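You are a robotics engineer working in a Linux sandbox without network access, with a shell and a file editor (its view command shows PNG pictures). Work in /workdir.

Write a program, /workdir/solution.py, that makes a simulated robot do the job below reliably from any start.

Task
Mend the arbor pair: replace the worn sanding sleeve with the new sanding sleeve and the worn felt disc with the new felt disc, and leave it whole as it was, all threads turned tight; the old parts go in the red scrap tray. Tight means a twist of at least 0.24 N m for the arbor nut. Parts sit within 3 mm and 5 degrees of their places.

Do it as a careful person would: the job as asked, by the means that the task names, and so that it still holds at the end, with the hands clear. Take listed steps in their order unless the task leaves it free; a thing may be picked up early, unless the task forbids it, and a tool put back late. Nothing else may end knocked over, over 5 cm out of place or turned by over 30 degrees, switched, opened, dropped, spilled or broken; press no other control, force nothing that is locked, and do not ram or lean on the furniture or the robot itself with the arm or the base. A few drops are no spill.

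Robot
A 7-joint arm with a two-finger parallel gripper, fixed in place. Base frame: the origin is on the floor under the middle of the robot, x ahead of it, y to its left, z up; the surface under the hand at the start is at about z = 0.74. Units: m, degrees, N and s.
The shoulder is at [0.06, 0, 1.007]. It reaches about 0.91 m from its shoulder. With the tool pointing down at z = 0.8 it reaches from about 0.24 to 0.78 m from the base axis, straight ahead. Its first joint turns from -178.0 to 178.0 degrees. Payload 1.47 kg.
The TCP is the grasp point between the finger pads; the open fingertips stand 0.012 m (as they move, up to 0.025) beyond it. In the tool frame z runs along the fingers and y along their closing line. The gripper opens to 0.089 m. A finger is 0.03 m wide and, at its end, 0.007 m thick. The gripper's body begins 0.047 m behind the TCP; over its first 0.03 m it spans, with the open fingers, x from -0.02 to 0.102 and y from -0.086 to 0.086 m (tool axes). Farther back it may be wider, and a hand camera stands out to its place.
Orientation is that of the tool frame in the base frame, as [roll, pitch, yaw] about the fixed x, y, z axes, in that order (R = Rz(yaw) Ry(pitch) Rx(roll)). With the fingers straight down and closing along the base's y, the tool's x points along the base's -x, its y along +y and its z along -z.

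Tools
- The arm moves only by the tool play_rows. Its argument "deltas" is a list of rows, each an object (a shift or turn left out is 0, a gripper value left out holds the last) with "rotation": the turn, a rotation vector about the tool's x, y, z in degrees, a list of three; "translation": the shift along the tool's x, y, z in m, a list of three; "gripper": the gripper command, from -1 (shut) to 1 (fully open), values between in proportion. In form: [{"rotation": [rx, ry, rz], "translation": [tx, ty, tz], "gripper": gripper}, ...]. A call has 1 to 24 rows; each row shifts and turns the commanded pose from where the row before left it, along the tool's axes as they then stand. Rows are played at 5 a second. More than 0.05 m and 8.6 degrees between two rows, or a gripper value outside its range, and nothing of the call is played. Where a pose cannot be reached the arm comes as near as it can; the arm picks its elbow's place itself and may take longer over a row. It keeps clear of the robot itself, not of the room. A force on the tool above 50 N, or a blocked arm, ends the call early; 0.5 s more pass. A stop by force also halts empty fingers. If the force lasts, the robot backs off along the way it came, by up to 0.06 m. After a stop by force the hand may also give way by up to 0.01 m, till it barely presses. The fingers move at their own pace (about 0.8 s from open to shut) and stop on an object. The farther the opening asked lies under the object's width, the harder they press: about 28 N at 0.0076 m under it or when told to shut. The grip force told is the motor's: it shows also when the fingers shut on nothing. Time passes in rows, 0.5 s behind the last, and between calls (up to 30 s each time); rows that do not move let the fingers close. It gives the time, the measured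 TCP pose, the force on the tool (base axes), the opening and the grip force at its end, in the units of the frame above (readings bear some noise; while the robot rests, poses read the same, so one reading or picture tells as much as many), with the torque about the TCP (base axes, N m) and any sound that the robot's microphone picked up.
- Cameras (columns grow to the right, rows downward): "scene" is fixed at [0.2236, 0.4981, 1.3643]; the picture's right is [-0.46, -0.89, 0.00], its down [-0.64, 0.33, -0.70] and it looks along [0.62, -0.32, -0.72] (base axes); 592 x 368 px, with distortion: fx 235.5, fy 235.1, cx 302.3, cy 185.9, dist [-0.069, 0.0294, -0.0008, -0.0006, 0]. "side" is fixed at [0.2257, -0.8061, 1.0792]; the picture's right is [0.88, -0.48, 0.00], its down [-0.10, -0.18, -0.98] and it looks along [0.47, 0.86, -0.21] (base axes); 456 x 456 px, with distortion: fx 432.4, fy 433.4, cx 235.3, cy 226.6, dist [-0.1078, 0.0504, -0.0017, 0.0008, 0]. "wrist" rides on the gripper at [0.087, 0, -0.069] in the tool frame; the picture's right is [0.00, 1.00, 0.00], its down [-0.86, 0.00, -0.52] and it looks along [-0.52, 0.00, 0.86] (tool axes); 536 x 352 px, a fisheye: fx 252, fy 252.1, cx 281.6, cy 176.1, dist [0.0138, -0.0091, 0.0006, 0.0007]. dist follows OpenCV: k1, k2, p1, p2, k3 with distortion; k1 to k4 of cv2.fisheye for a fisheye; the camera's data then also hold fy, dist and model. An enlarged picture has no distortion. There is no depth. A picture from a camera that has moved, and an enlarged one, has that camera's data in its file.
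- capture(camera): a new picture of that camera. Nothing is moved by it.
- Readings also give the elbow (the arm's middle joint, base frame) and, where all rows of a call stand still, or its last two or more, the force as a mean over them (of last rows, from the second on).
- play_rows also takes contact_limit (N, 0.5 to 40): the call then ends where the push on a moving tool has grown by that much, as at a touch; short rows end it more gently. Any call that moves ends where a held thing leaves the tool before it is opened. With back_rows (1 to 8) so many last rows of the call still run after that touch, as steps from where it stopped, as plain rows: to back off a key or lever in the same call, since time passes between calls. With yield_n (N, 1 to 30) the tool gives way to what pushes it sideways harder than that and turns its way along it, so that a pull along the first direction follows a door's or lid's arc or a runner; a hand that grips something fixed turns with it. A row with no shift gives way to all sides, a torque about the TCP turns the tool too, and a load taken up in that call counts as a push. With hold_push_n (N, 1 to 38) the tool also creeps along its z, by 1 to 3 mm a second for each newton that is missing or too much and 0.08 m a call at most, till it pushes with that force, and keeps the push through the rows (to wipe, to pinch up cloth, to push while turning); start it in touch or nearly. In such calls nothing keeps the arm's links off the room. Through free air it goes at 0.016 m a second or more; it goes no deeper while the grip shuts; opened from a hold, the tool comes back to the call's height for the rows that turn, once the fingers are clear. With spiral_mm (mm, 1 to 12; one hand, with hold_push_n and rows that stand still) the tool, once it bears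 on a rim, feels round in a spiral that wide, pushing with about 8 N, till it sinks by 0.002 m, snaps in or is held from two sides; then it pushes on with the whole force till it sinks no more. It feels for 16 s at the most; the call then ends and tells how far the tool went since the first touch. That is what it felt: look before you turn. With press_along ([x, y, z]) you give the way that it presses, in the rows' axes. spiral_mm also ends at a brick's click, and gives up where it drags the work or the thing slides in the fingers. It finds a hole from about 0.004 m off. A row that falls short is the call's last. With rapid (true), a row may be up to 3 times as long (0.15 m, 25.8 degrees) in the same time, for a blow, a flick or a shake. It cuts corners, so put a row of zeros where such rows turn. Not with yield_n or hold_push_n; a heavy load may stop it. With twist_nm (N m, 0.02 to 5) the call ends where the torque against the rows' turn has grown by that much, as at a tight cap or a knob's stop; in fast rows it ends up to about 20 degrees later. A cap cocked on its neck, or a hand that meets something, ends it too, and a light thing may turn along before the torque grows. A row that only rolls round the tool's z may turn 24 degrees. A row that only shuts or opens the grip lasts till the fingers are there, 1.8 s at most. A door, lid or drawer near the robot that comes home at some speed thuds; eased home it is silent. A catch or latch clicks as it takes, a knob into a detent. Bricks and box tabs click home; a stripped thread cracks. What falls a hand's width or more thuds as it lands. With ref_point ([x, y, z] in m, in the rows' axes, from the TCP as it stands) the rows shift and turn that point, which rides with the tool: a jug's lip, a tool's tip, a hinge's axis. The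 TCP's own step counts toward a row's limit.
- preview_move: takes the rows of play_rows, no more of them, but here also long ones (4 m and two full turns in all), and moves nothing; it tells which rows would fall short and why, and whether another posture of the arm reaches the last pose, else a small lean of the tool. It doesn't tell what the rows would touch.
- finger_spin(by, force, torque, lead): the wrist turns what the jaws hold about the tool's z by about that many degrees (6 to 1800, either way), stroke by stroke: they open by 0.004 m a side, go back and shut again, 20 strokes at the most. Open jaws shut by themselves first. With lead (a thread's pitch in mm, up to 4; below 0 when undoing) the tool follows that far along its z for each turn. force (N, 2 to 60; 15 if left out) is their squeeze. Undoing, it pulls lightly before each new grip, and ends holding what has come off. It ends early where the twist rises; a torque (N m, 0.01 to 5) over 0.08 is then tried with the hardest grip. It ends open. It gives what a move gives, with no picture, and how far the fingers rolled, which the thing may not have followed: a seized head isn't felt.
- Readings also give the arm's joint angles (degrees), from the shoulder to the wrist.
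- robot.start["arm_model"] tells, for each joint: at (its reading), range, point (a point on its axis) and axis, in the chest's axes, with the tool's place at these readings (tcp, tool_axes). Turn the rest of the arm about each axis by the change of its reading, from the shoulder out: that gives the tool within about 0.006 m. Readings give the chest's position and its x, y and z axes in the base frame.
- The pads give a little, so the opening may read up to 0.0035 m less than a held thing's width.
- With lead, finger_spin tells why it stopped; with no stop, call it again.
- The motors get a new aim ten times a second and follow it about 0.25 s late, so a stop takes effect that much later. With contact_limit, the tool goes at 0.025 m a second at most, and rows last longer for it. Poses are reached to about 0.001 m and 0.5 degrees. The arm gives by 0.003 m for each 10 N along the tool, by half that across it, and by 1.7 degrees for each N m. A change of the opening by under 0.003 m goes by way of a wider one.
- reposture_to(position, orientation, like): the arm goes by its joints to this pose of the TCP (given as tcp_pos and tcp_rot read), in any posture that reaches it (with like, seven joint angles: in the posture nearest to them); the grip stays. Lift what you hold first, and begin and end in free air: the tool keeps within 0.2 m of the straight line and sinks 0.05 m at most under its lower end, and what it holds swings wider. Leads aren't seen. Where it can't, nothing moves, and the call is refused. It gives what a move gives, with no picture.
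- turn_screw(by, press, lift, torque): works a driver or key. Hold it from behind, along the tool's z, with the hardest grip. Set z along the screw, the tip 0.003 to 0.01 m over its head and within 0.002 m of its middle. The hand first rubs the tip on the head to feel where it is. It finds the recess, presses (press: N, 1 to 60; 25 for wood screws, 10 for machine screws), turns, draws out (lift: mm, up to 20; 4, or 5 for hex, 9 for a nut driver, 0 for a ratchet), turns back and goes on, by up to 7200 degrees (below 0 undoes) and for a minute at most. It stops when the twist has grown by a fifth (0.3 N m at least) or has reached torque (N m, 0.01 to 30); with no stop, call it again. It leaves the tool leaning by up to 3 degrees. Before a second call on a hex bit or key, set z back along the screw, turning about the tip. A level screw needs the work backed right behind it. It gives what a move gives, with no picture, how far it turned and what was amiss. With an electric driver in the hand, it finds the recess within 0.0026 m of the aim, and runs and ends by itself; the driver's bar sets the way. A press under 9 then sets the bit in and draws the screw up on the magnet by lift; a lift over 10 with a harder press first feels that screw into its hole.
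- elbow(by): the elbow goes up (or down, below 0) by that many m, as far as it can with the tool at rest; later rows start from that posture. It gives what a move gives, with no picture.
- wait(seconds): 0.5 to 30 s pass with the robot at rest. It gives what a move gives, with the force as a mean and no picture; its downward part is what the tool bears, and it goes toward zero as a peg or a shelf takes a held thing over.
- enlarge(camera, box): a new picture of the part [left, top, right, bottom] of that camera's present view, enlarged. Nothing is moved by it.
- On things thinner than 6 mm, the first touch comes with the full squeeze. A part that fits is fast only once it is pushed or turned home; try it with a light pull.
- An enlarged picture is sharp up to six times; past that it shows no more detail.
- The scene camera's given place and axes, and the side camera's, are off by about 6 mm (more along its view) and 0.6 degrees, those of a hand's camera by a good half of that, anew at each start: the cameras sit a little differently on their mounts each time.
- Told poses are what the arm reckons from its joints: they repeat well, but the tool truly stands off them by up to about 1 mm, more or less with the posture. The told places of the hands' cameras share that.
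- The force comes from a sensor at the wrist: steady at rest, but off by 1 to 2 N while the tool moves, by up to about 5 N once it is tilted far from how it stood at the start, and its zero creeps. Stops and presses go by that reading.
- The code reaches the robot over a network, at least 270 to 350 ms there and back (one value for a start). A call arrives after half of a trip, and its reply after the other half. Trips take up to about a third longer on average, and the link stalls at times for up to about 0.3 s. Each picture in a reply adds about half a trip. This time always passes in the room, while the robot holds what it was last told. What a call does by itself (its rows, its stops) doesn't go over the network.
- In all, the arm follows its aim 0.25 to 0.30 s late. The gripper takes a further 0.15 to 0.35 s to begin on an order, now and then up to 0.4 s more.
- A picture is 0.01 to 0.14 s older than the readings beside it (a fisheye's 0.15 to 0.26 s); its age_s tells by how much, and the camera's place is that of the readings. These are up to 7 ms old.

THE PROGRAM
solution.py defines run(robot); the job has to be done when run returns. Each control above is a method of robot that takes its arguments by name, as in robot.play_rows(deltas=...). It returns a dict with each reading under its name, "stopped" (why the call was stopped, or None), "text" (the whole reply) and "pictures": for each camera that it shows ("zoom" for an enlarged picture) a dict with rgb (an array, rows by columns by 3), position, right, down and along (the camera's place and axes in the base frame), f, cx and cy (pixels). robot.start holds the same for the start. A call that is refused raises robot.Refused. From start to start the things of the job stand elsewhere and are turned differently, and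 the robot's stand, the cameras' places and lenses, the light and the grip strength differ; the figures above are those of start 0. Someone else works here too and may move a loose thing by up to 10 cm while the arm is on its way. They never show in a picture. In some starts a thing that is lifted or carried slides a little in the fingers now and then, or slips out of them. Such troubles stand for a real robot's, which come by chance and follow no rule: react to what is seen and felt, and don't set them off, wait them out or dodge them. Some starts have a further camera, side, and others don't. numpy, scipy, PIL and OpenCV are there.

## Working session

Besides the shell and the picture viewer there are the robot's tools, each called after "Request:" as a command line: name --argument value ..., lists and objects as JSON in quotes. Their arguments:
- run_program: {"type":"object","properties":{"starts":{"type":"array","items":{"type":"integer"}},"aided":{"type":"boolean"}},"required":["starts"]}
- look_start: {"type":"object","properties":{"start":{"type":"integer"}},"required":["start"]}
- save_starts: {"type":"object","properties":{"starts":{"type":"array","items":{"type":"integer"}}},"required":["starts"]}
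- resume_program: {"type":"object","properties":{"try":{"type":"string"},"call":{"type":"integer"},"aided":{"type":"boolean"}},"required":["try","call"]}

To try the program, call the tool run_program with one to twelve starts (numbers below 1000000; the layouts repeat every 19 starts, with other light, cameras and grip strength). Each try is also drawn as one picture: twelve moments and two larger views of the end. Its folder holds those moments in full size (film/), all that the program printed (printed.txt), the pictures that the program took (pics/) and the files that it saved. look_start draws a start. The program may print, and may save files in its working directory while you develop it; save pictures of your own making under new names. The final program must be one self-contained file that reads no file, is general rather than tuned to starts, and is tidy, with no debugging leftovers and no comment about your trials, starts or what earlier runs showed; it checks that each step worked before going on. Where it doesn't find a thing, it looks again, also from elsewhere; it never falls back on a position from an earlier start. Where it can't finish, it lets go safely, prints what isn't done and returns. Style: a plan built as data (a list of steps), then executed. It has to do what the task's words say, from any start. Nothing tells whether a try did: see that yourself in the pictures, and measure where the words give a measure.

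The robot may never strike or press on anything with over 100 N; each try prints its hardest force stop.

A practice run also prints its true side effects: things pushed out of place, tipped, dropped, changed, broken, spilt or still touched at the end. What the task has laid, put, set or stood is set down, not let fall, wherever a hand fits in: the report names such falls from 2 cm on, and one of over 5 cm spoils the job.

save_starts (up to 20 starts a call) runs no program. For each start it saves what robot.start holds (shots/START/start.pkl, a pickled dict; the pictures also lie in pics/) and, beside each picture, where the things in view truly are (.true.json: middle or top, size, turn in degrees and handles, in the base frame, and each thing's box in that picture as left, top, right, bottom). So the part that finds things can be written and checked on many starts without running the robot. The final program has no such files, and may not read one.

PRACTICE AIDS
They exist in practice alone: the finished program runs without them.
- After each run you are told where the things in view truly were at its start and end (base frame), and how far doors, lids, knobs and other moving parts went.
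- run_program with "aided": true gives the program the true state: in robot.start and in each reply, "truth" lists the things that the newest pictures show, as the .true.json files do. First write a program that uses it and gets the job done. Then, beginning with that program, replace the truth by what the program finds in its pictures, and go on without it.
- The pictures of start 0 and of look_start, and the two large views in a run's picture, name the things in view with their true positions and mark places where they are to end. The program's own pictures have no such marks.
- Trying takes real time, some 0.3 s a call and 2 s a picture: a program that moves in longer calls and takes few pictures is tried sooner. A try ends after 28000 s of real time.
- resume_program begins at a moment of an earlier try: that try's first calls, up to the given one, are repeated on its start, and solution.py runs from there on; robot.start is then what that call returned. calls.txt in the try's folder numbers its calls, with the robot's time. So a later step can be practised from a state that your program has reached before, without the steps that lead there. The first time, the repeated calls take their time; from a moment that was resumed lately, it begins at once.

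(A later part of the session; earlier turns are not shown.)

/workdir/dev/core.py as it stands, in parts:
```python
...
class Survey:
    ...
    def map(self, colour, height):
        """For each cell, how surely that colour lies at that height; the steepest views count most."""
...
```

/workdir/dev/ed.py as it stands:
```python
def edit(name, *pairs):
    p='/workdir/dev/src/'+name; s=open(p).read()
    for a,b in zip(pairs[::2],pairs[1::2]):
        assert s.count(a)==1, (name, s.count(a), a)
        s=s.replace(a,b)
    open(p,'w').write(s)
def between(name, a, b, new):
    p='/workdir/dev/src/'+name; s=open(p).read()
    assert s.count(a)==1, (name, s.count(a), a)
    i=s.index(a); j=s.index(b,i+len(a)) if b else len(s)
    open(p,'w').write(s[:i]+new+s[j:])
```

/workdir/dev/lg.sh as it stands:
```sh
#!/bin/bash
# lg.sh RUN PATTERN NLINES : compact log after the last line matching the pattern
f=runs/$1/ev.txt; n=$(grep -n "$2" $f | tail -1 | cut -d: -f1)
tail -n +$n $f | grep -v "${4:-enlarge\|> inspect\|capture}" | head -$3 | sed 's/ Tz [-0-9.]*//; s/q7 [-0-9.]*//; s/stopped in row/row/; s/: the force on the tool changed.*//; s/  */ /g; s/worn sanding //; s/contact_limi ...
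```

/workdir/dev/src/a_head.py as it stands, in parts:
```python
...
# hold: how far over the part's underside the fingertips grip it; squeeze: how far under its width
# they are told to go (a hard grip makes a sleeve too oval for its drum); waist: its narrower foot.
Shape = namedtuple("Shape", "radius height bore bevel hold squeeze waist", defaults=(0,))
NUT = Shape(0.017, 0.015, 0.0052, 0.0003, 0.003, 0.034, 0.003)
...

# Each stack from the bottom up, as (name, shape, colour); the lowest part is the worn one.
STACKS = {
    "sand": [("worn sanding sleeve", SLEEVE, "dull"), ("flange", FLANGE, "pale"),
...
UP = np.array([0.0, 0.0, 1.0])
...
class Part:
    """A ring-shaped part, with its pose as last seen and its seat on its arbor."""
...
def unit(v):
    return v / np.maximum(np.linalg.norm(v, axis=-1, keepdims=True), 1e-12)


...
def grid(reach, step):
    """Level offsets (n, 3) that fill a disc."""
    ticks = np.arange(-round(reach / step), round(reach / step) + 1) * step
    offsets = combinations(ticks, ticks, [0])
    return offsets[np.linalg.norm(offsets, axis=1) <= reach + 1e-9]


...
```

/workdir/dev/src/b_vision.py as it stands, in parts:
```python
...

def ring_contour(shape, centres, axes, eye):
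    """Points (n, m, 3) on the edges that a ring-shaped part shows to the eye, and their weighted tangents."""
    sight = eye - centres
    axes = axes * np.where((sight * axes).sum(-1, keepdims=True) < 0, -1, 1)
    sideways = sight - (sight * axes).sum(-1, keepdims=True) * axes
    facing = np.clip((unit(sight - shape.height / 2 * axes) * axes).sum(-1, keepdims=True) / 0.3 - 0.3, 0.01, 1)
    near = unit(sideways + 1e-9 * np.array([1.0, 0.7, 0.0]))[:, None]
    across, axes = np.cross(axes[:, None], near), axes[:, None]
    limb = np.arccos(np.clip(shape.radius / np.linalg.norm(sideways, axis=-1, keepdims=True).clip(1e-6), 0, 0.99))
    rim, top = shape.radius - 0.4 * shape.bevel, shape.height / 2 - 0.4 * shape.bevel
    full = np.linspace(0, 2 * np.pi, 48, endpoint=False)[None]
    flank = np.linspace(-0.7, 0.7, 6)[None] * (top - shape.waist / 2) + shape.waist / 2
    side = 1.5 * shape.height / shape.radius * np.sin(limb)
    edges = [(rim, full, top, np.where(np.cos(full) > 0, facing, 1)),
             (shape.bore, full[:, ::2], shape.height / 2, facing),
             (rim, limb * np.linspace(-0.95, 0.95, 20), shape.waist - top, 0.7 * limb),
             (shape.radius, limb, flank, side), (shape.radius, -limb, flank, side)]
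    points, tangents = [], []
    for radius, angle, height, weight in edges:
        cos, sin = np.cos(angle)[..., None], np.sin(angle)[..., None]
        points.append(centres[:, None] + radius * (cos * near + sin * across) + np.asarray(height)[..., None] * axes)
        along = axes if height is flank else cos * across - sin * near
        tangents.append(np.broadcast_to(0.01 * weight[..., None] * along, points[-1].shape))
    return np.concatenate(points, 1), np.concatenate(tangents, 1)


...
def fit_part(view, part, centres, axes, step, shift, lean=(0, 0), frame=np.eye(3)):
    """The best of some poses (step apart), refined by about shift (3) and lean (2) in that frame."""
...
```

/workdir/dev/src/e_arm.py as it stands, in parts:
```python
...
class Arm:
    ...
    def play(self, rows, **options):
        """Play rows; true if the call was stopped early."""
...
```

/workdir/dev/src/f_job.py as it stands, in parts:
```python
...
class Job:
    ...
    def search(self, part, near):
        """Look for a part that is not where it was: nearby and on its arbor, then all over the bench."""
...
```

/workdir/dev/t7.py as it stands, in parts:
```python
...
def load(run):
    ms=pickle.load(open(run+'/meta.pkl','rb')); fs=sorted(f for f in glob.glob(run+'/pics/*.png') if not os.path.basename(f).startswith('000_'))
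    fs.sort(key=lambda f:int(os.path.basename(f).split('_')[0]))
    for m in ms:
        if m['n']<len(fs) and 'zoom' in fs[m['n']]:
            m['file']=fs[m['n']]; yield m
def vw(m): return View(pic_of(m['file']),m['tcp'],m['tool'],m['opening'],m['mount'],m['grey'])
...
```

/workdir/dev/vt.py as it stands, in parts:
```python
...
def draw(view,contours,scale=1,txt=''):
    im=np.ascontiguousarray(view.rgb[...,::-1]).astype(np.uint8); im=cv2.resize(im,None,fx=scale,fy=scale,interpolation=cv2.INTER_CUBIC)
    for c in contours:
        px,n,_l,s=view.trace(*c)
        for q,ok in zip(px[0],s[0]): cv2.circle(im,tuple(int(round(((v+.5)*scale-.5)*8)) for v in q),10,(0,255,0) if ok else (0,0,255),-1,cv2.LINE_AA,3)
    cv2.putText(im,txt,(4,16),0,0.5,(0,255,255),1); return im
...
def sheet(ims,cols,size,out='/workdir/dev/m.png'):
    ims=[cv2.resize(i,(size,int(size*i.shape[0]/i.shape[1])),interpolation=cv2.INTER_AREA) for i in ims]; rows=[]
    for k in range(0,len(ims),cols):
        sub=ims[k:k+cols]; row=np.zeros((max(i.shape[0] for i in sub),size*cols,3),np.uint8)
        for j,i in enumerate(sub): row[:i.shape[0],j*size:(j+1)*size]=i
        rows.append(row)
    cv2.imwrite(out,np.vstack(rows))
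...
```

```bash
cd /workdir; python3 - <<'E'
exec(open('/workdir/dev/t7.py').read())
ims=[]
for run in sorted(glob.glob('runs/017_*')+glob.glob('runs/015_*')):
    if not os.path.exists(run+'/meta.pkl'): continue
    for m in load(run):
        t=m['truth']
        if t and m['part']=='arbor nut' and t['tilt']>20:
            v=vw(m); im=draw(v,[],1,f"{run[-11:]} {m['kind']} {t['tilt']}"); ims.append(np.clip((im/255.)**0.7*255,0,255).astype(np.uint8)); print(run,m['n'],m['kind'],t['tilt'],t['centre'])
sheet(ims[:18],6,320,'/tmp/w.png')
E
```

```text
runs/015_start1 13 inspect 180 [0.478, -0.014, 0.747]
runs/015_start1 14 inspect 180 [0.478, -0.014, 0.747]
runs/015_start1 15 inspect 180 [0.437, -0.001, 0.747]
runs/015_start23 12 inspect 22 [0.486, -0.444, 0.846]
runs/015_start23 13 inspect 22 [0.486, -0.444, 0.846]
runs/015_start25 13 inspect 90 [0.47, 0.089, 0.757]
runs/015_start25 14 inspect 90 [0.47, 0.089, 0.757]
runs/015_start25 16 inspect 90 [0.47, 0.089, 0.757]
runs/015_start25 17 inspect 90 [0.47, 0.089, 0.757]
runs/015_start25 23 inspect 90 [0.47, 0.089, 0.757]
runs/015_start25 24 inspect 90 [0.47, 0.089, 0.757]
runs/015_start25 25 inspect 90 [0.47, 0.089, 0.757]
runs/015_start25 26 inspect 90 [0.47, 0.089, 0.757]
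runs/015_start25 27 inspect 90 [0.47, 0.089, 0.757]
runs/015_start25 28 inspect 90 [0.47, 0.089, 0.757]
runs/015_start25 29 inspect 90 [0.47, 0.089, 0.757]
runs/015_start25 30 inspect 90 [0.47, 0.089, 0.757]
runs/015_start25 31 inspect 90 [0.47, 0.089, 0.757]
runs/015_start35 13 inspect 151 [0.511, 0.076, 0.755]
runs/015_start35 14 inspect 151 [0.511, 0.076, 0.755]
runs/015_start35 15 inspect 151 [0.511, 0.076, 0.755]
runs/015_start35 16 inspect 180 [0.436, 0.065, 0.747]
runs/017_start1 18 inspect 180 [0.47, -0.011, 0.747]
runs/017_start1 19 inspect 180 [0.47, -0.011, 0.747]
runs/017_start30 46 inspect 90 [0.451, -0.33, 0.757]
runs/017_start30 47 inspect 90 [0.451, -0.33, 0.757]
runs/017_start30 48 inspect 90 [0.451, -0.33, 0.757]
runs/017_start35 18 inspect 151 [0.511, 0.091, 0.755]
runs/017_start35 19 inspect 151 [0.511, 0.091, 0.755]
runs/017_start35 20 inspect 151 [0.511, 0.091, 0.755]
runs/017_start35 27 inspect 180 [0.454, 0.159, 0.747]
runs/017_start35 28 inspect 180 [0.454, 0.159, 0.747]
runs/017_start35 34 inspect 180 [0.454, 0.159, 0.747]
runs/017_start35 35 inspect 180 [0.454, 0.159, 0.747]
runs/017_start35 58 inspect 180 [0.454, 0.159, 0.747]
runs/017_start35 59 hand 180 [0.56, 0.081, 0.868]
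runs/017_start35 60 inspect 180 [0.56, 0.08, 0.833]
runs/017_start35 61 inspect 180 [0.56, 0.08, 0.833]
```

View /tmp/w.png

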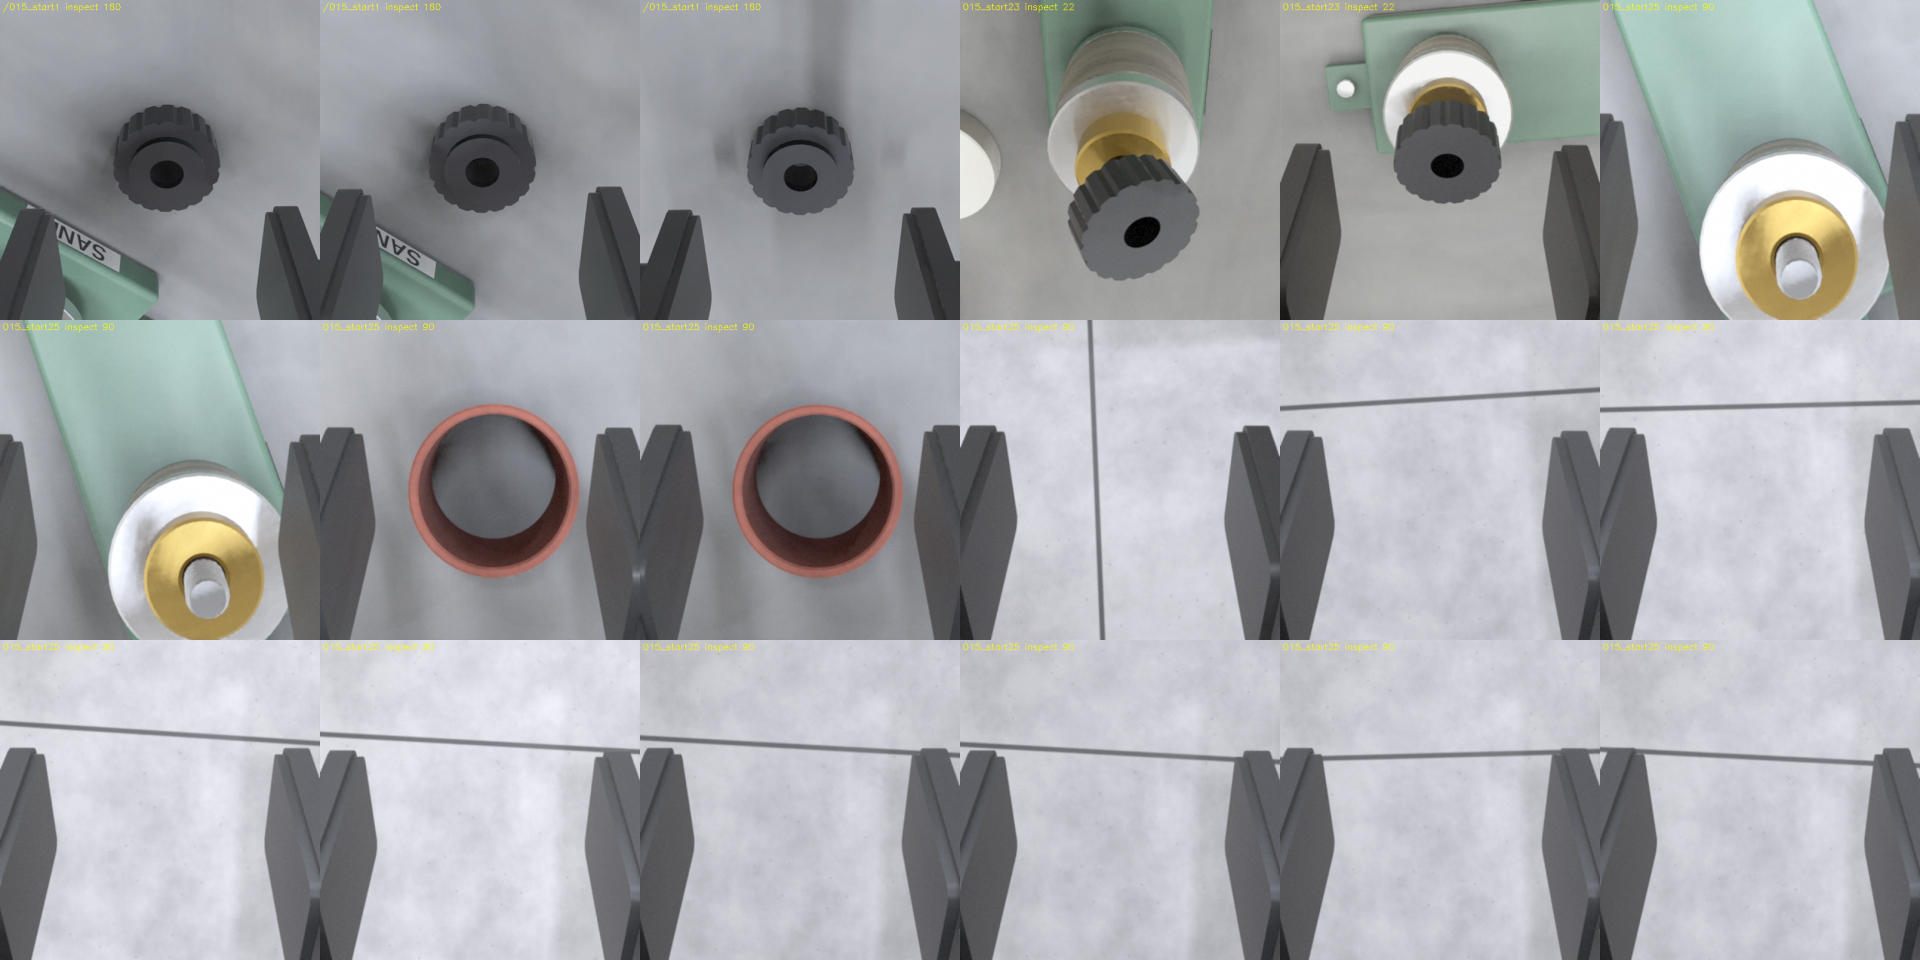

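```bash
cd /workdir; python3 - <<'E'
exec(open('/workdir/dev/ed.py').read())
edit('a_head.py','''# they are told to go (a hard grip makes a sleeve too oval for its drum); waist: its narrower foot.
Shape = namedtuple("Shape", "radius height bore bevel hold squeeze waist", defaults=(0,))''',
'''# they are told to go (a hard grip makes a sleeve too oval for its drum); collar: the height of its
# narrower foot.  A part with a collar has to be the right way up: its axis points away from the collar.
Shape = namedtuple("Shape", "radius height bore bevel hold squeeze collar", defaults=(0,))''',
'''
# Each stack from''','''COLLAR_RADIUS = 0.0122

# Each stack from''')
between('b_vision.py','def ring_contour','    points, tangents = [], []','''def ring_contour(shape, centres, axes, eye):
    """Points (n, m, 3) on the edges that a ring-shaped part shows to the eye, and their weighted tangents."""
    sight = eye - centres
    underside = (sight * axes).sum(-1, keepdims=True) < 0
    axes = np.where(underside, -axes, axes)
    sideways = sight - (sight * axes).sum(-1, keepdims=True) * axes
    facing = np.clip((unit(sight - shape.height / 2 * axes) * axes).sum(-1, keepdims=True) / 0.3 - 0.3, 0.01, 1)
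    near = unit(sideways + 1e-9 * np.array([1.0, 0.7, 0.0]))[:, None]
    across, axes = np.cross(axes[:, None], near), axes[:, None]
    limb = np.arccos(np.clip(shape.radius / np.linalg.norm(sideways, axis=-1, keepdims=True).clip(1e-6), 0, 0.99))
    rim, end = shape.radius - 0.4 * shape.bevel, shape.height / 2 - 0.4 * shape.bevel
    top, foot = end - shape.collar * underside, shape.collar * ~underside - end
    full = np.linspace(0, 2 * np.pi, 48, endpoint=False)[None]
    flank = foot + np.linspace(0.15, 0.85, 6) * (top - foot)
    side = 1.5 * shape.height / shape.radius * np.sin(limb)
    edges = [(rim, full, top, np.where(np.cos(full) > 0, facing, 1)),
             (shape.bore, full[:, ::2], shape.height / 2, facing),
             (rim, limb * np.linspace(-0.95, 0.95, 20), foot, 0.7 * limb),
             (shape.radius, limb, flank, side), (shape.radius, -limb, flank, side)]
    if shape.collar:
        edges.append((COLLAR_RADIUS, np.linspace(-1.4, 1.4, 20)[None], end, 1.0 * underside))
''')
E
cat > dev/t15.py <<'E'
exec(open('/workdir/dev/t7.py').read())
p=Part('n',NUT,'dark',0); res=collections.defaultdict(list)
for run in sorted(glob.glob('runs/017_*')+glob.glob('runs/015_*')+glob.glob('runs/014_start1*')):
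    if not os.path.exists(run+'/meta.pkl'): continue
    for m in load(run):
        t=m['truth']
        if not t or m['part']!='arbor nut' or t['tilt'] not in (0,180): continue
        c=np.array(t['centre'])
        if m['kind']=='inspect' and np.linalg.norm(m['centre']-c)>0.005: continue
        v=vw(m); c[2]=0.7475 if c[2]<0.75 else c[2]
        q=p if m['kind']=='inspect' else Part('n',NUT,None,0)
        s=[fit_part(v,q,c+grid(0.004,0.001),a,0.001,(.003,.003,0.0007*(c[2]>0.75))).score for a in (UP,-UP)]
        res[m['kind'],'table' if c[2]<0.75 else 'arbor',t['tilt']].append(s)
for k in sorted(res):
    a=np.array(res[k]); print(k,len(a),'up',np.percentile(a[:,0],[0,50,100]),'down',np.percentile(a[:,1],[0,50,100]),'diff',np.percentile(a[:,0]-a[:,1],[0,100]))
E
python3 dev/t15.py
```

```text
('hand', 'arbor', 0) 21 up [0.71 0.73 0.8 ] down [0.39 0.43 0.49] diff [0.27 0.36]
('hand', 'arbor', 180) 1 up [0.47 0.47 0.47] down [0.73 0.73 0.73] diff [-0.26 -0.26]
('inspect', 'arbor', 0) 64 up [0.71 0.76 0.78] down [0.49 0.54 0.57] diff [0.19 0.26]
('inspect', 'arbor', 180) 2 up [0.64 0.64 0.64] down [0.73 0.73 0.73] diff [-0.09 -0.09]
('inspect', 'table', 0) 69 up [0.59 0.79 0.82] down [0.47 0.53 0.57] diff [0.12 0.31]
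('inspect', 'table', 180) 9 up [0.57 0.62 0.64] down [0.7  0.77 0.79] diff [-0.17 -0.13]
```

```bash
cd /workdir; python3 - <<'E'
import numpy as np
def q6(r,z,L):
    L=np.radians(L); ax=np.array([np.sin(L),-np.cos(L)]); f=np.array([r,z-1.007])-0.247*ax; w=f-0.076*np.array([np.cos(L),np.sin(L)])
    d=np.linalg.norm(w); c=(d*d+0.3512**2-0.2977**2)/(2*d*0.3512)
    if c>1: return np.nan
    fore=np.degrees(np.arctan2(w[1],w[0])-np.arccos(c))-12.75
    return fore-(-90+np.degrees(L))
for z in (0.77,0.83):
  for r in np.arange(0.2,0.9,0.05): print(z,round(r,2),[round(q6(r,z,L)) if q6(r,z,L)==q6(r,z,L) else None for L in (-56,-36,-20,0,10,20,30,36)])
E
grep -h CHOOSE runs/014_*/ev.txt runs/017_*/ev.txt | grep -v "pitch 0.0" | python3 -c "
import sys,re,numpy as np
o=set()
for l in sys.stdin:
    m=re.search(r'\[ *([-\d.]+) +([-\d.]+) +([-\d.]+) *\] turn (\d+) pitch ([-\d.]+)',l); x,y,z,t,p=map(float,m.groups()); o.add((round(np.hypot(x-60,y),-1),round(p*np.cos(np.radians(t))),round(p*np.sin(np.radians(t)))))
print(sorted(o))"
```

```text
0.77 0.2 [78, 60, 45, 27, 18, 16, -61, -97]
0.77 0.25 [83, 63, 46, 23, 8, -11, -44, -69]
0.77 0.3 [89, 67, 48, 22, 7, -12, -37, -55]
0.77 0.35 [95, 71, 51, 24, 8, -10, -31, -46]
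0.77 0.4 [102, 76, 55, 27, 11, -7, -26, -39]
0.77 0.45 [112, 83, 60, 30, 15, -3, -21, -33]
0.77 0.5 [None, 90, 65, 35, 19, 2, -17, -28]
0.77 0.55 [None, 103, 72, 40, 23, 6, -11, -22]
0.77 0.6 [None, None, 82, 46, 29, 11, -6, -16]
0.77 0.65 [None, None, None, 53, 35, 17, 0, -10]
0.77 0.7 [None, None, None, 64, 43, 24, 6, -4]
0.77 0.75 [None, None, None, None, 55, 33, 14, 3]
0.77 0.8 [None, None, None, None, None, 49, 24, 13]
0.77 0.85 [None, None, None, None, None, None, None, 32]
0.83 0.2 [88, 72, 61, 50, 50, None, None, None]
0.83 0.25 [92, 74, 59, 41, 32, 24, 20, None]
0.83 0.3 [96, 76, 60, 38, 26, 12, -6, -21]
0.83 0.35 [102, 80, 61, 37, 23, 8, -11, -24]
0.83 0.4 [108, 84, 64, 38, 23, 7, -11, -23]
0.83 0.45 [118, 90, 68, 40, 25, 9, -9, -21]
0.83 0.5 [None, 97, 73, 43, 28, 11, -6, -17]
0.83 0.55 [None, 109, 79, 47, 31, 15, -2, -13]
0.83 0.6 [None, None, 89, 53, 36, 19, 2, -9]
0.83 0.65 [None, None, None, 60, 42, 24, 7, -4]
0.83 0.7 [None, None, None, 70, 49, 30, 13, 2]
0.83 0.75 [None, None, None, None, 61, 38, 20, 9]
0.83 0.8 [None, None, None, None, None, 54, 29, 17]
0.83 0.85 [None, None, None, None, None, None, None, 33]
[(np.float64(370.0), 0, -12), (np.float64(380.0), -12, -34), (np.float64(390.0), -12, -34), (np.float64(390.0), -11, -34), (np.float64(390.0), -3, -8), (np.float64(390.0), -1, -4), (np.float64(400.0), -9, -35), (np.float64(410.0), -10, -35), (np.float64(410.0), -4, -5), (np.float64(410.0), 8, -9), (np.float64(430.0), 32, -16), (np.float64(440.0), 10, 30), (np.float64(450.0), 35, -8), (np.float64(450.0), 35, -7), (np.float64(460.0), 5, 27), (np.float64(480.0), -4, 14), (np.float64(480.0), -3, 15), (np.float64(490.0), -33, 15), (np.float64(490.0), -9, -35), (np.float64(500.0), 36, 1), (np.float64(500.0), 36, 6), (np.float64(510.0), -8, -35), (np.float64(510.0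), -7, -35), (np.float64(520.0), -12, -34), (np.float64(520.0), -9, -35), (np.float64(520.0), 0, -6), (np.float64(530.0), -7, -35), (np.float64(530.0), -3, -8), (np.float64(540.0), -8, -35), (np.float64(550.0), -13, 34), (np.float64(570.0), -2, -2), (np.float64(570.0), 1, -36), (np.float64(580.0), 27, -3), (np.float64(580.0), 30, -5), (np.float64(580.0), 30, -3), (np.float64(630.0), -5, 23), (np.float64(650.0), 0, -20), (np.float64(650.0), 0, 16), (np.float64(660.0), 0, -20), (np.float64(660.0), 0, 16), (np.float64(660.0), 0, 20), (np.float64(670.0), 5, -6), (np.float64(710.0), 2, -2), (np.float64(710.0), 3, -3), (np.float64(710.0), 3, -1), (np.float64(710.0), 6, 20), (np.float64(740.0), 9, 0), (np.float64(750.0), 12, 2), (np.float64(750.0), 13, 7), (np.float64(750.0), 14, 5), (np.float64(760.0), 14, 5), (np.float64(770.0), 17, 6), (np.float64(780.0), 20, -7), (np.float64(780.0), 20, 7), (np.float64(780.0), 21, -4)]
```

```bash
cd /workdir; python3 - <<'E'
import re,glob,numpy as np
o=[]
for run in sorted(glob.glob('runs/014_*')+glob.glob('runs/017_*')+glob.glob('runs/012_*')):
    d=[]
    for l in open(run+'/ev.txt'):
        m=re.search(r'\. play.*?\[ *([-\d.]+) +([-\d.]+) +([-\d.]+) *\] \[([-\d.]+), ([-\d.]+), ([-\d.]+)\].*q7 ([-\d.]+)',l)
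        if m:
            x,y,z,r,p,yaw,q=map(float,m.groups()); az=np.degrees(np.arctan2(y,x-60)); turn=(yaw+180-az+20)%360-20
            if abs(p)<4: d.append(q+turn-180)
    o.append(f"{run[5:]}:{min(d):.0f},{max(d):.0f}")
print(*o)
E
dev/lg.sh 017_start1 "DROP brass" 70 "enlarge\|> inspect\|capture\|\. play" | cut -c1-175; dev/lg.sh 017_start37 "DROP worn" 22 "enlarge\|> inspect\|capture" | cut -c1-175
```

```text
012_start0:-12,14 012_start15:-12,9 012_start17:-21,11 012_start2:-12,18 012_start3:-11,22 012_start4:-13,19 012_start5:-6,12 012_start7:-21,22 014_start1:-5,3 014_start10:-12,19 014_start11:-12,14 014_start12:-19,6 014_start13:-5,30 014_start14:-17,7 014_start15:-18,8 014_start4:-14,18 014_start6:-4,23 014_start7:-11,22 014_start8:-5,11 014_start9:-10,18 017_start1:-5,7 017_start21:-9,22 017_start23:-10,21 017_start25:-2,11 017_start27:-3,22 017_start30:-176,198 017_start35:-28,15 017_start37:-4,14
104 DROP brass spacer 1
106 . wait 0 [526.4 99. 818. ] [179.9, -0.1, -77.7] F [0.1, -0.1, 0.4] w 0.0499 0.1 
106 EXC set_down Slipped('the brass spacer was dropped')
108 > search brass spacer 
112 LOOK brass spacer [620. 74. 771.1] [0.06, 0.1, 0.09, 0.1] -> [613.2 79.9 762.1] 0 0.06 err [ 53.2 239.9 -27.9] tilt 0
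116 LOOK brass spacer [564. -58. 775.1] [0.23, 0.27, 0.25, 0.28] -> [562.6 -56.8 766.1] 0 0.23 err [ 2.6 103.2 -23.9] tilt 0
117 LOOK brass spacer [536. -50. 775.1] [0.21, 0.26, 0.26, 0.28] -> [536.1 -49.6 776.7] 77 0.22 err [-23.9 110.4 -13.3] tilt 0
118 LOOK brass spacer [628. 102. 771.1] [0.23, 0.31, 0.28, 0.22] -> [635.3 100.7 771.6] 82 0.25 err [ 75.3 260.7 -18.4] tilt 0
119 LOOK brass spacer [756. -34. 755.1] [0.05, 0.3, 0.3, 0.3] -> [761.7 -31.3 756.2] 70 0.24 err [201.7 128.7 -33.8] tilt 0
123 LOOK brass spacer [640. 78. 771.1] [0.25, 0.24, 0.25, 0.26] -> [630.7 85.3 762.1] 0 0.25 err [ 70.7 245.3 -27.9] tilt 0
124 LOOK brass spacer [624. 98. 771.1] [0.25, 0.32, 0.2, 0.26] -> [638. 95.9 770.9] 84 0.26 err [ 78. 255.9 -19.1] tilt 0
125 LOOK brass spacer [760. 50. 755.1] [0.19, 0.13, 0.4, 0.11] -> [768.9 46.6 756.2] 74 0.34 err [208.9 206.6 -33.8] tilt 0
126 LOOK brass spacer [764. 106. 755.1] [0.05, 0.47, 0.29, 0.33] -> [774.8 109.8 754.8] 87 0.41 err [214.8 269.8 -35.2] tilt 0
130 LOOK brass spacer [560.2 -19.9 817.7] [0.22, 0.25, 0.31, 0.3, 0.22, 0.21, 0.23] -> [561.4 -39.3 851.8] 73 0.25 err [ 1.4 120.7 61.8] tilt 0
131 LOOK brass spacer [764. -58. 755.1] [0.17, 0.4, 0.4, 0.4] -> [763.7 -71. 756.2] 80 0.34 err [203.7 89. -33.8] tilt 0
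132 LOOK brass spacer [564. 18. 773.1] [0.06, 0.07, 0.07, 0.07] -> [552.9 15.9 766.1] 0 0.06 err [ -7.1 175.9 -23.9] tilt 0
133 LOOK brass spacer [764. -86. 755.1] [0.2, 0.47, 0.41, 0.4] -> [762.4 -82.6 756.4] 76 0.41 err [202.4 77.4 -33.6] tilt 0
134 LOOK brass spacer [540. 10. 775.1] [0.18, 0.24, 0.29, 0.28] -> [534.8 23.3 760.6] 55 0.23 err [-25.2 183.3 -29.4] tilt 0
138 LOOK brass spacer [ 396. -274. 759.1] [0.15, 0.52, 0.39, 0.38] -> [ 397.5 -271.2 760.2] 77 0.46 err [-162.5 -111.2 -29.8] tilt 0
139 LOOK brass spacer [ 440. -258. 759.1] [0.14, 0.47, 0.48, 0.48] -> [ 438.8 -252. 760.3] 73 0.42 err [-121.2 -92. -29.7] tilt 0
140 LOOK brass spacer [ 472. -242. 759.1] [0.09, 0.49, 0.47, 0.47] -> [ 478. -236.4 760.1] 77 0.43 err [-82. -76.4 -29.9] tilt 0
141 LOOK brass spacer [ 768. -310. 755.1] [0.06, 0.36, 0.19, 0.22] -> [ 767.5 -300.6 755.5] 83 0.3 err [ 207.5 -140.6 -34.5] tilt 0
141 > confirm brass spacer 
141 CHOOSE [ 394. -263.7 778.2] turn 153 pitch -36.0 room 0.8
144 LOOK brass spacer [ 397.5 -271.2 760.2] [0.1, 0.3, 0.07, 0.11] -> [ 395.2 -270.8 759.1] 84 0.24 err [-164.8 -110.8 -30.9] tilt 0
144 INSPECT brass spacer False [0.1, 0.3, 0.07, 0.11] [ 397.5 -271.2 760.2] slant 77.5 err [-162.5 -111.2 -29.8] tilt 0
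148 LOOK brass spacer [ 180. -370. 755.1] [0.12, 0.46, 0.51, 0.35] -> [ 185.5 -383.2 756.4] 76 0.45 err [ -18.5 -378.2 1.4] tilt 90
149 LOOK brass spacer [ 184. -298. 755.1] [0.04, 0.28, 0.28, 0.26] -> [ 183.2 -276. 757.7] 89 0.22 err [ -20.8 -271. 2.7] tilt 90
150 LOOK brass spacer [ 188. -326. 755.1] [0.09, 0.17, 0.11, 0.12] -> [ 187.5 -304. 756.4] 83 0.11 err [ -16.5 -299. 1.4] tilt 90
151 LOOK brass spacer [ 440. -254. 759.1] [0.1, 0.33, 0.1, 0.32] -> [ 446.8 -251.6 759.7] 65 0.27 err [-113.2 -91.6 -30.3] tilt 0
155 LOOK brass spacer [ 164. -390. 755.1] [0.13, 0.16, 0.16, 0.17] -> [ 168.4 -388.3 746.1] 0 0.13 err [ -35.6 -383.3 -8.9] tilt 90
156 LOOK brass spacer [ 164. -362. 755.1] [0.12, 0.58, 0.57, 0.33] -> [ 172.8 -375.1 756.2] 63 0.52 err [ -31.2 -370.1 1.2] tilt 90
157 LOOK brass spacer [ 172. -294. 755.1] [0.09, 0.52, 0.52, 0.52] -> [ 171.8 -296.2 756.1] 63 0.46 err [ -32.2 -291.2 1.1] tilt 90
157 > confirm brass spacer 
157 CHOOSE [ 181. -375.3 774.2] turn 70 pitch -36.0 room 26.2
160 INSPECT brass spacer True [0.16, 0.63, 0.62, 0.52] [ 171.4 -393.7 756.5] slant 74.5 err [ -32.6 -388.7 1.5] tilt 90
160 CHOOSE [ 179.6 -393.6 774.5] turn 74 pitch -36.0 room 26.5
162 INSPECT brass spacer True [0.05, 0.63, 0.53, 0.54] [ 170.8 -376.3 756.2] slant 74.2 err [ -33.2 -371.3 1.2] tilt 90
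162 CHOOSE [ 179.1 -376.3 774.2] turn 73 pitch -36.0 room 26.2
164 INSPECT brass spacer True [0.16, 0.61, 0.54, 0.52] [ 170.9 -358.7 756.6] slant 74.0 err [ -33.1 -353.7 1.6] tilt 90
164 CHOOSE [ 179.1 -358.8 774.5] turn 71 pitch -36.0 room 26.6
166 INSPECT brass spacer True [0.15, 0.62, 0.54, 0.52] [ 170.9 -377.3 756.5] slant 74.5 err [ -33.1 -372.3 1.5] tilt 90
166 CHOOSE [ 179.1 -376.9 774.5] turn 75 pitch -36.0 room 26.5
168 LOOK brass spacer [ 170.9 -377.3 756.5] [0.14, 0.6, 0.54, 0.57] -> [ 170.8 -359.4 756.6] 74 0.54 err [ -33.2 -354.4 1.6] tilt 90
168 INSPECT brass spacer False [0.14, 0.6, 0.54, 0.57] [ 170.9 -377.3 756.5] slant 74.5 err [ -33.1 -372.3 1.5] tilt 90
168 > search brass spacer 
172 LOOK brass spacer [ 168. -522. 755.1] [0.15, 0.57, 0.58, 0.51] -> [ 176.5 -520.7 756.8] 67 0.52 err [ -27.5 -515.7 1.8] tilt 90
173 LOOK brass spacer [ 168. -478. 755.1] [0.15, 0.57, 0.59, 0.55] -> [ 175.4 -476.1 757.1] 73 0.53 err [ -28.6 -471.1 2.1] tilt 90
174 LOOK brass spacer [ 168. -426. 755.1] [0.11, 0.59, 0.59, 0.59] -> [ 175.1 -440.9 757.1] 73 0.53 err [ -28.9 -435.9 2.1] tilt 90
175 LOOK brass spacer [ 168. -386. 755.1] [0.15, 0.59, 0.59, 0.59] -> [ 175.1 -379.4 757.1] 67 0.53 err [ -28.9 -374.4 2.1] tilt 90
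175 > confirm brass spacer 
175 CHOOSE [ 183.6 -476.1 775. ] turn 75 pitch -36.0 room 27.1
178 INSPECT brass spacer True [0.05, 0.53, 0.62, 0.58] [ 171.2 -494.5 757.4] slant 75.4 err [ -32.8 -489.5 2.4] tilt 90
178 CHOOSE [ 179.4 -494.3 775.4] turn 78 pitch -36.0 room 27.4
180 INSPECT brass spacer True [0.12, 0.55, 0.55, 0.64] [ 170.9 -513. 757.3] slant 74.6 err [ -33.1 -508. 2.3] tilt 90
180 CHOOSE [ 179.2 -512.9 775.2] turn 78 pitch -36.0 room 27.3
182 INSPECT brass spacer True [0.15, 0.65, 0.65, 0.55] [ 170.6 -494.9 756.4] slant 74.3 err [ -33.4 -489.9 1.4] tilt 90
182 CHOOSE [ 178.8 -494.8 774.4] turn 77 pitch -36.0 room 26.4
184 LOOK brass spacer [ 170.6 -494.9 756.4] [0.13, 0.56, 0.09, 0.56] -> [ 170.7 -493.5 756.7] 74 0.5 err [ -33.3 -488.5 1.7] tilt 90
184 INSPECT brass spacer False [0.13, 0.56, 0.09, 0.56] [ 170.6 -494.9 756.4] slant 74.3 err [ -33.4 -489.9 1.4] tilt 90
184 > search brass spacer 
188 LOOK brass spacer [ 172. -518. 755.1] [0.13, 0.59, 0.59, 0.16] -> [ 175.3 -523.1 757.2] 67 0.53 err [ -28.7 -518.1 2.2] tilt 90
189 LOOK brass spacer [ 168. -570. 755.1] [0.14, 0.57, 0.58, 0.58] -> [ 175.2 -571.9 756.9] 73 0.52 err [-384.8 -411.9 -33.1] tilt 0
190 LOOK brass spacer [ 168. -626. 755.1] [0.13, 0.49, 0.5, 0.53] -> [ 167.4 -637.8 757.2] 65 0.47 err [-392.6 -477.8 -32.8] tilt 0
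191 LOOK brass spacer [ 172. -382. 755.1] [0.14, 0.43, 0.43, 0.41] -> [ 165.5 -387.4 756.5] 64 0.37 err [ -38.5 -382.4 1.5] tilt 90
191 > confirm brass spacer 
191 CHOOSE [ 183.5 -523. 775.2] turn 77 pitch -36.0 room 27.2
194 INSPECT brass spacer True [0.04, 0.64, 0.57, 0.52] [ 170.9 -504.8 757.3] slant 75.4 err [ -33.1 -499.8 2.3] tilt 90
194 CHOOSE [ 179.2 -504.9 775.3] turn 76 pitch -36.0 room 27.3
196 INSPECT brass spacer True [0.1, 0.63, 0.55, 0.09] [ 170.9 -486.5 757. ] slant 74.6 err [ -33.1 -481.5 2. ] tilt 90
126 DROP sleeve 7
127 . play 13 g0.58 [ 340.3 -614.1 900.1] [179.8, 0.1, -158.2] F [0.1, 0.4, 0.0] w 0.07 0.1 
128 . wait 0 [ 340.5 -614. 900.1] [179.8, 0.1, -158.2] F [0.1, 0.4, 0.1] w 0.07 0.1 
128 EXC locate_tray Slipped('the sleeve was dropped')
129 . play 1 g0.49 [ 340.6 -613.9 900.1] [179.8, 0.1, -158.2] F [0.1, 0.3, 0.1] w 0.0661 0.1 
130 . play 7 [ 340.2 -613. 950.1] [179.8, 0.1, -158.2] F [0.1, 0.5, 0.3] w 0.0661 0.0 
130 > search sleeve 
131 . play 1 g1.00 [ 340.3 -613. 950.1] [179.8, 0.1, -158.2] F [0.1, 0.4, 0.2] w 0.0889 0.1 
132 . play 4 [ 327.7 -614.5 960.3] [-179.9, 0.0, -155.6] F [0.0, 0.4, 0.1] w 0.0889 0.1 
134 LOOK sleeve [ 468. -474. 785.3] [0.28, 0.5, 0.37, 0.4] -> [ 466.3 -474. 785.1] 89 0.44 err [-30.7 181. 20.1] tilt 90
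135 LOOK sleeve [ 488. -550. 775.3] [0.44, 0.46, 0.42, 0.44] -> [ 487.7 -550.1 775.3] 0 0.44 err [ -9.3 104.9 10.3] tilt 90
136 LOOK sleeve [ 512. -538. 781.3] [0.2, 0.33, 0.35, 0.4] -> [ 513.9 -539.7 783.1] 90 0.34 err [ 16.9 115.3 18.1] tilt 90
137 LOOK sleeve [ 496. -658. 765.3] [0.24, 0.37, 0.67, 0.58] -> [ 497.4 -655.2 764.8] 89 0.61 err [ 0.4 -0.2 -0.2] tilt 90
137 > confirm sleeve 
138 . play 1 g1.00 [ 327.8 -614.5 960.3] [-179.9, 0.0, -155.6] F [0.0, 0.5, 0.1] w 0.0889 0.1 
139 . play 20 [ 344.1 -571.5 1040.5] [179.9, 0.1, -35.6] F [0.1, 0.4, 0.0] w 0.0889 0.0 
141 LOOK sleeve [ 516. -546. 775.3] [0.1, 0.53, 0.31, 0.26] -> [ 518.2 -543.8 784.8] 22 0.47 err [ 21.2 111.2 19.8] tilt 90
142 LOOK sleeve [ 340. -434. 800.] [0.32, 0.15, 0.28, 0.54] -> [ 338.6 -435.9 802.2] 87 0.48 err [-158.4 219.1 37.2] tilt 90
143 LOOK sleeve [ 380. -550. 775.3] [0.23, 0.43, 0.53, 0.45] -> [ 378.6 -545.7 775.7] 86 0.47 err [-118.4 109.3 10.7] tilt 90
144 LOOK sleeve [ 432. -542. 857.] [0.39, 0.49, 0.33, 0.4] -> [ 426.4 -536.4 859. ] 24 0.43 err [-70.6 118.6 94. ] tilt 90
144 > confirm sleeve 
144 CHOOSE [ 345.5 -434.1 818.6] turn 71 pitch -36.0 room 8.0
```

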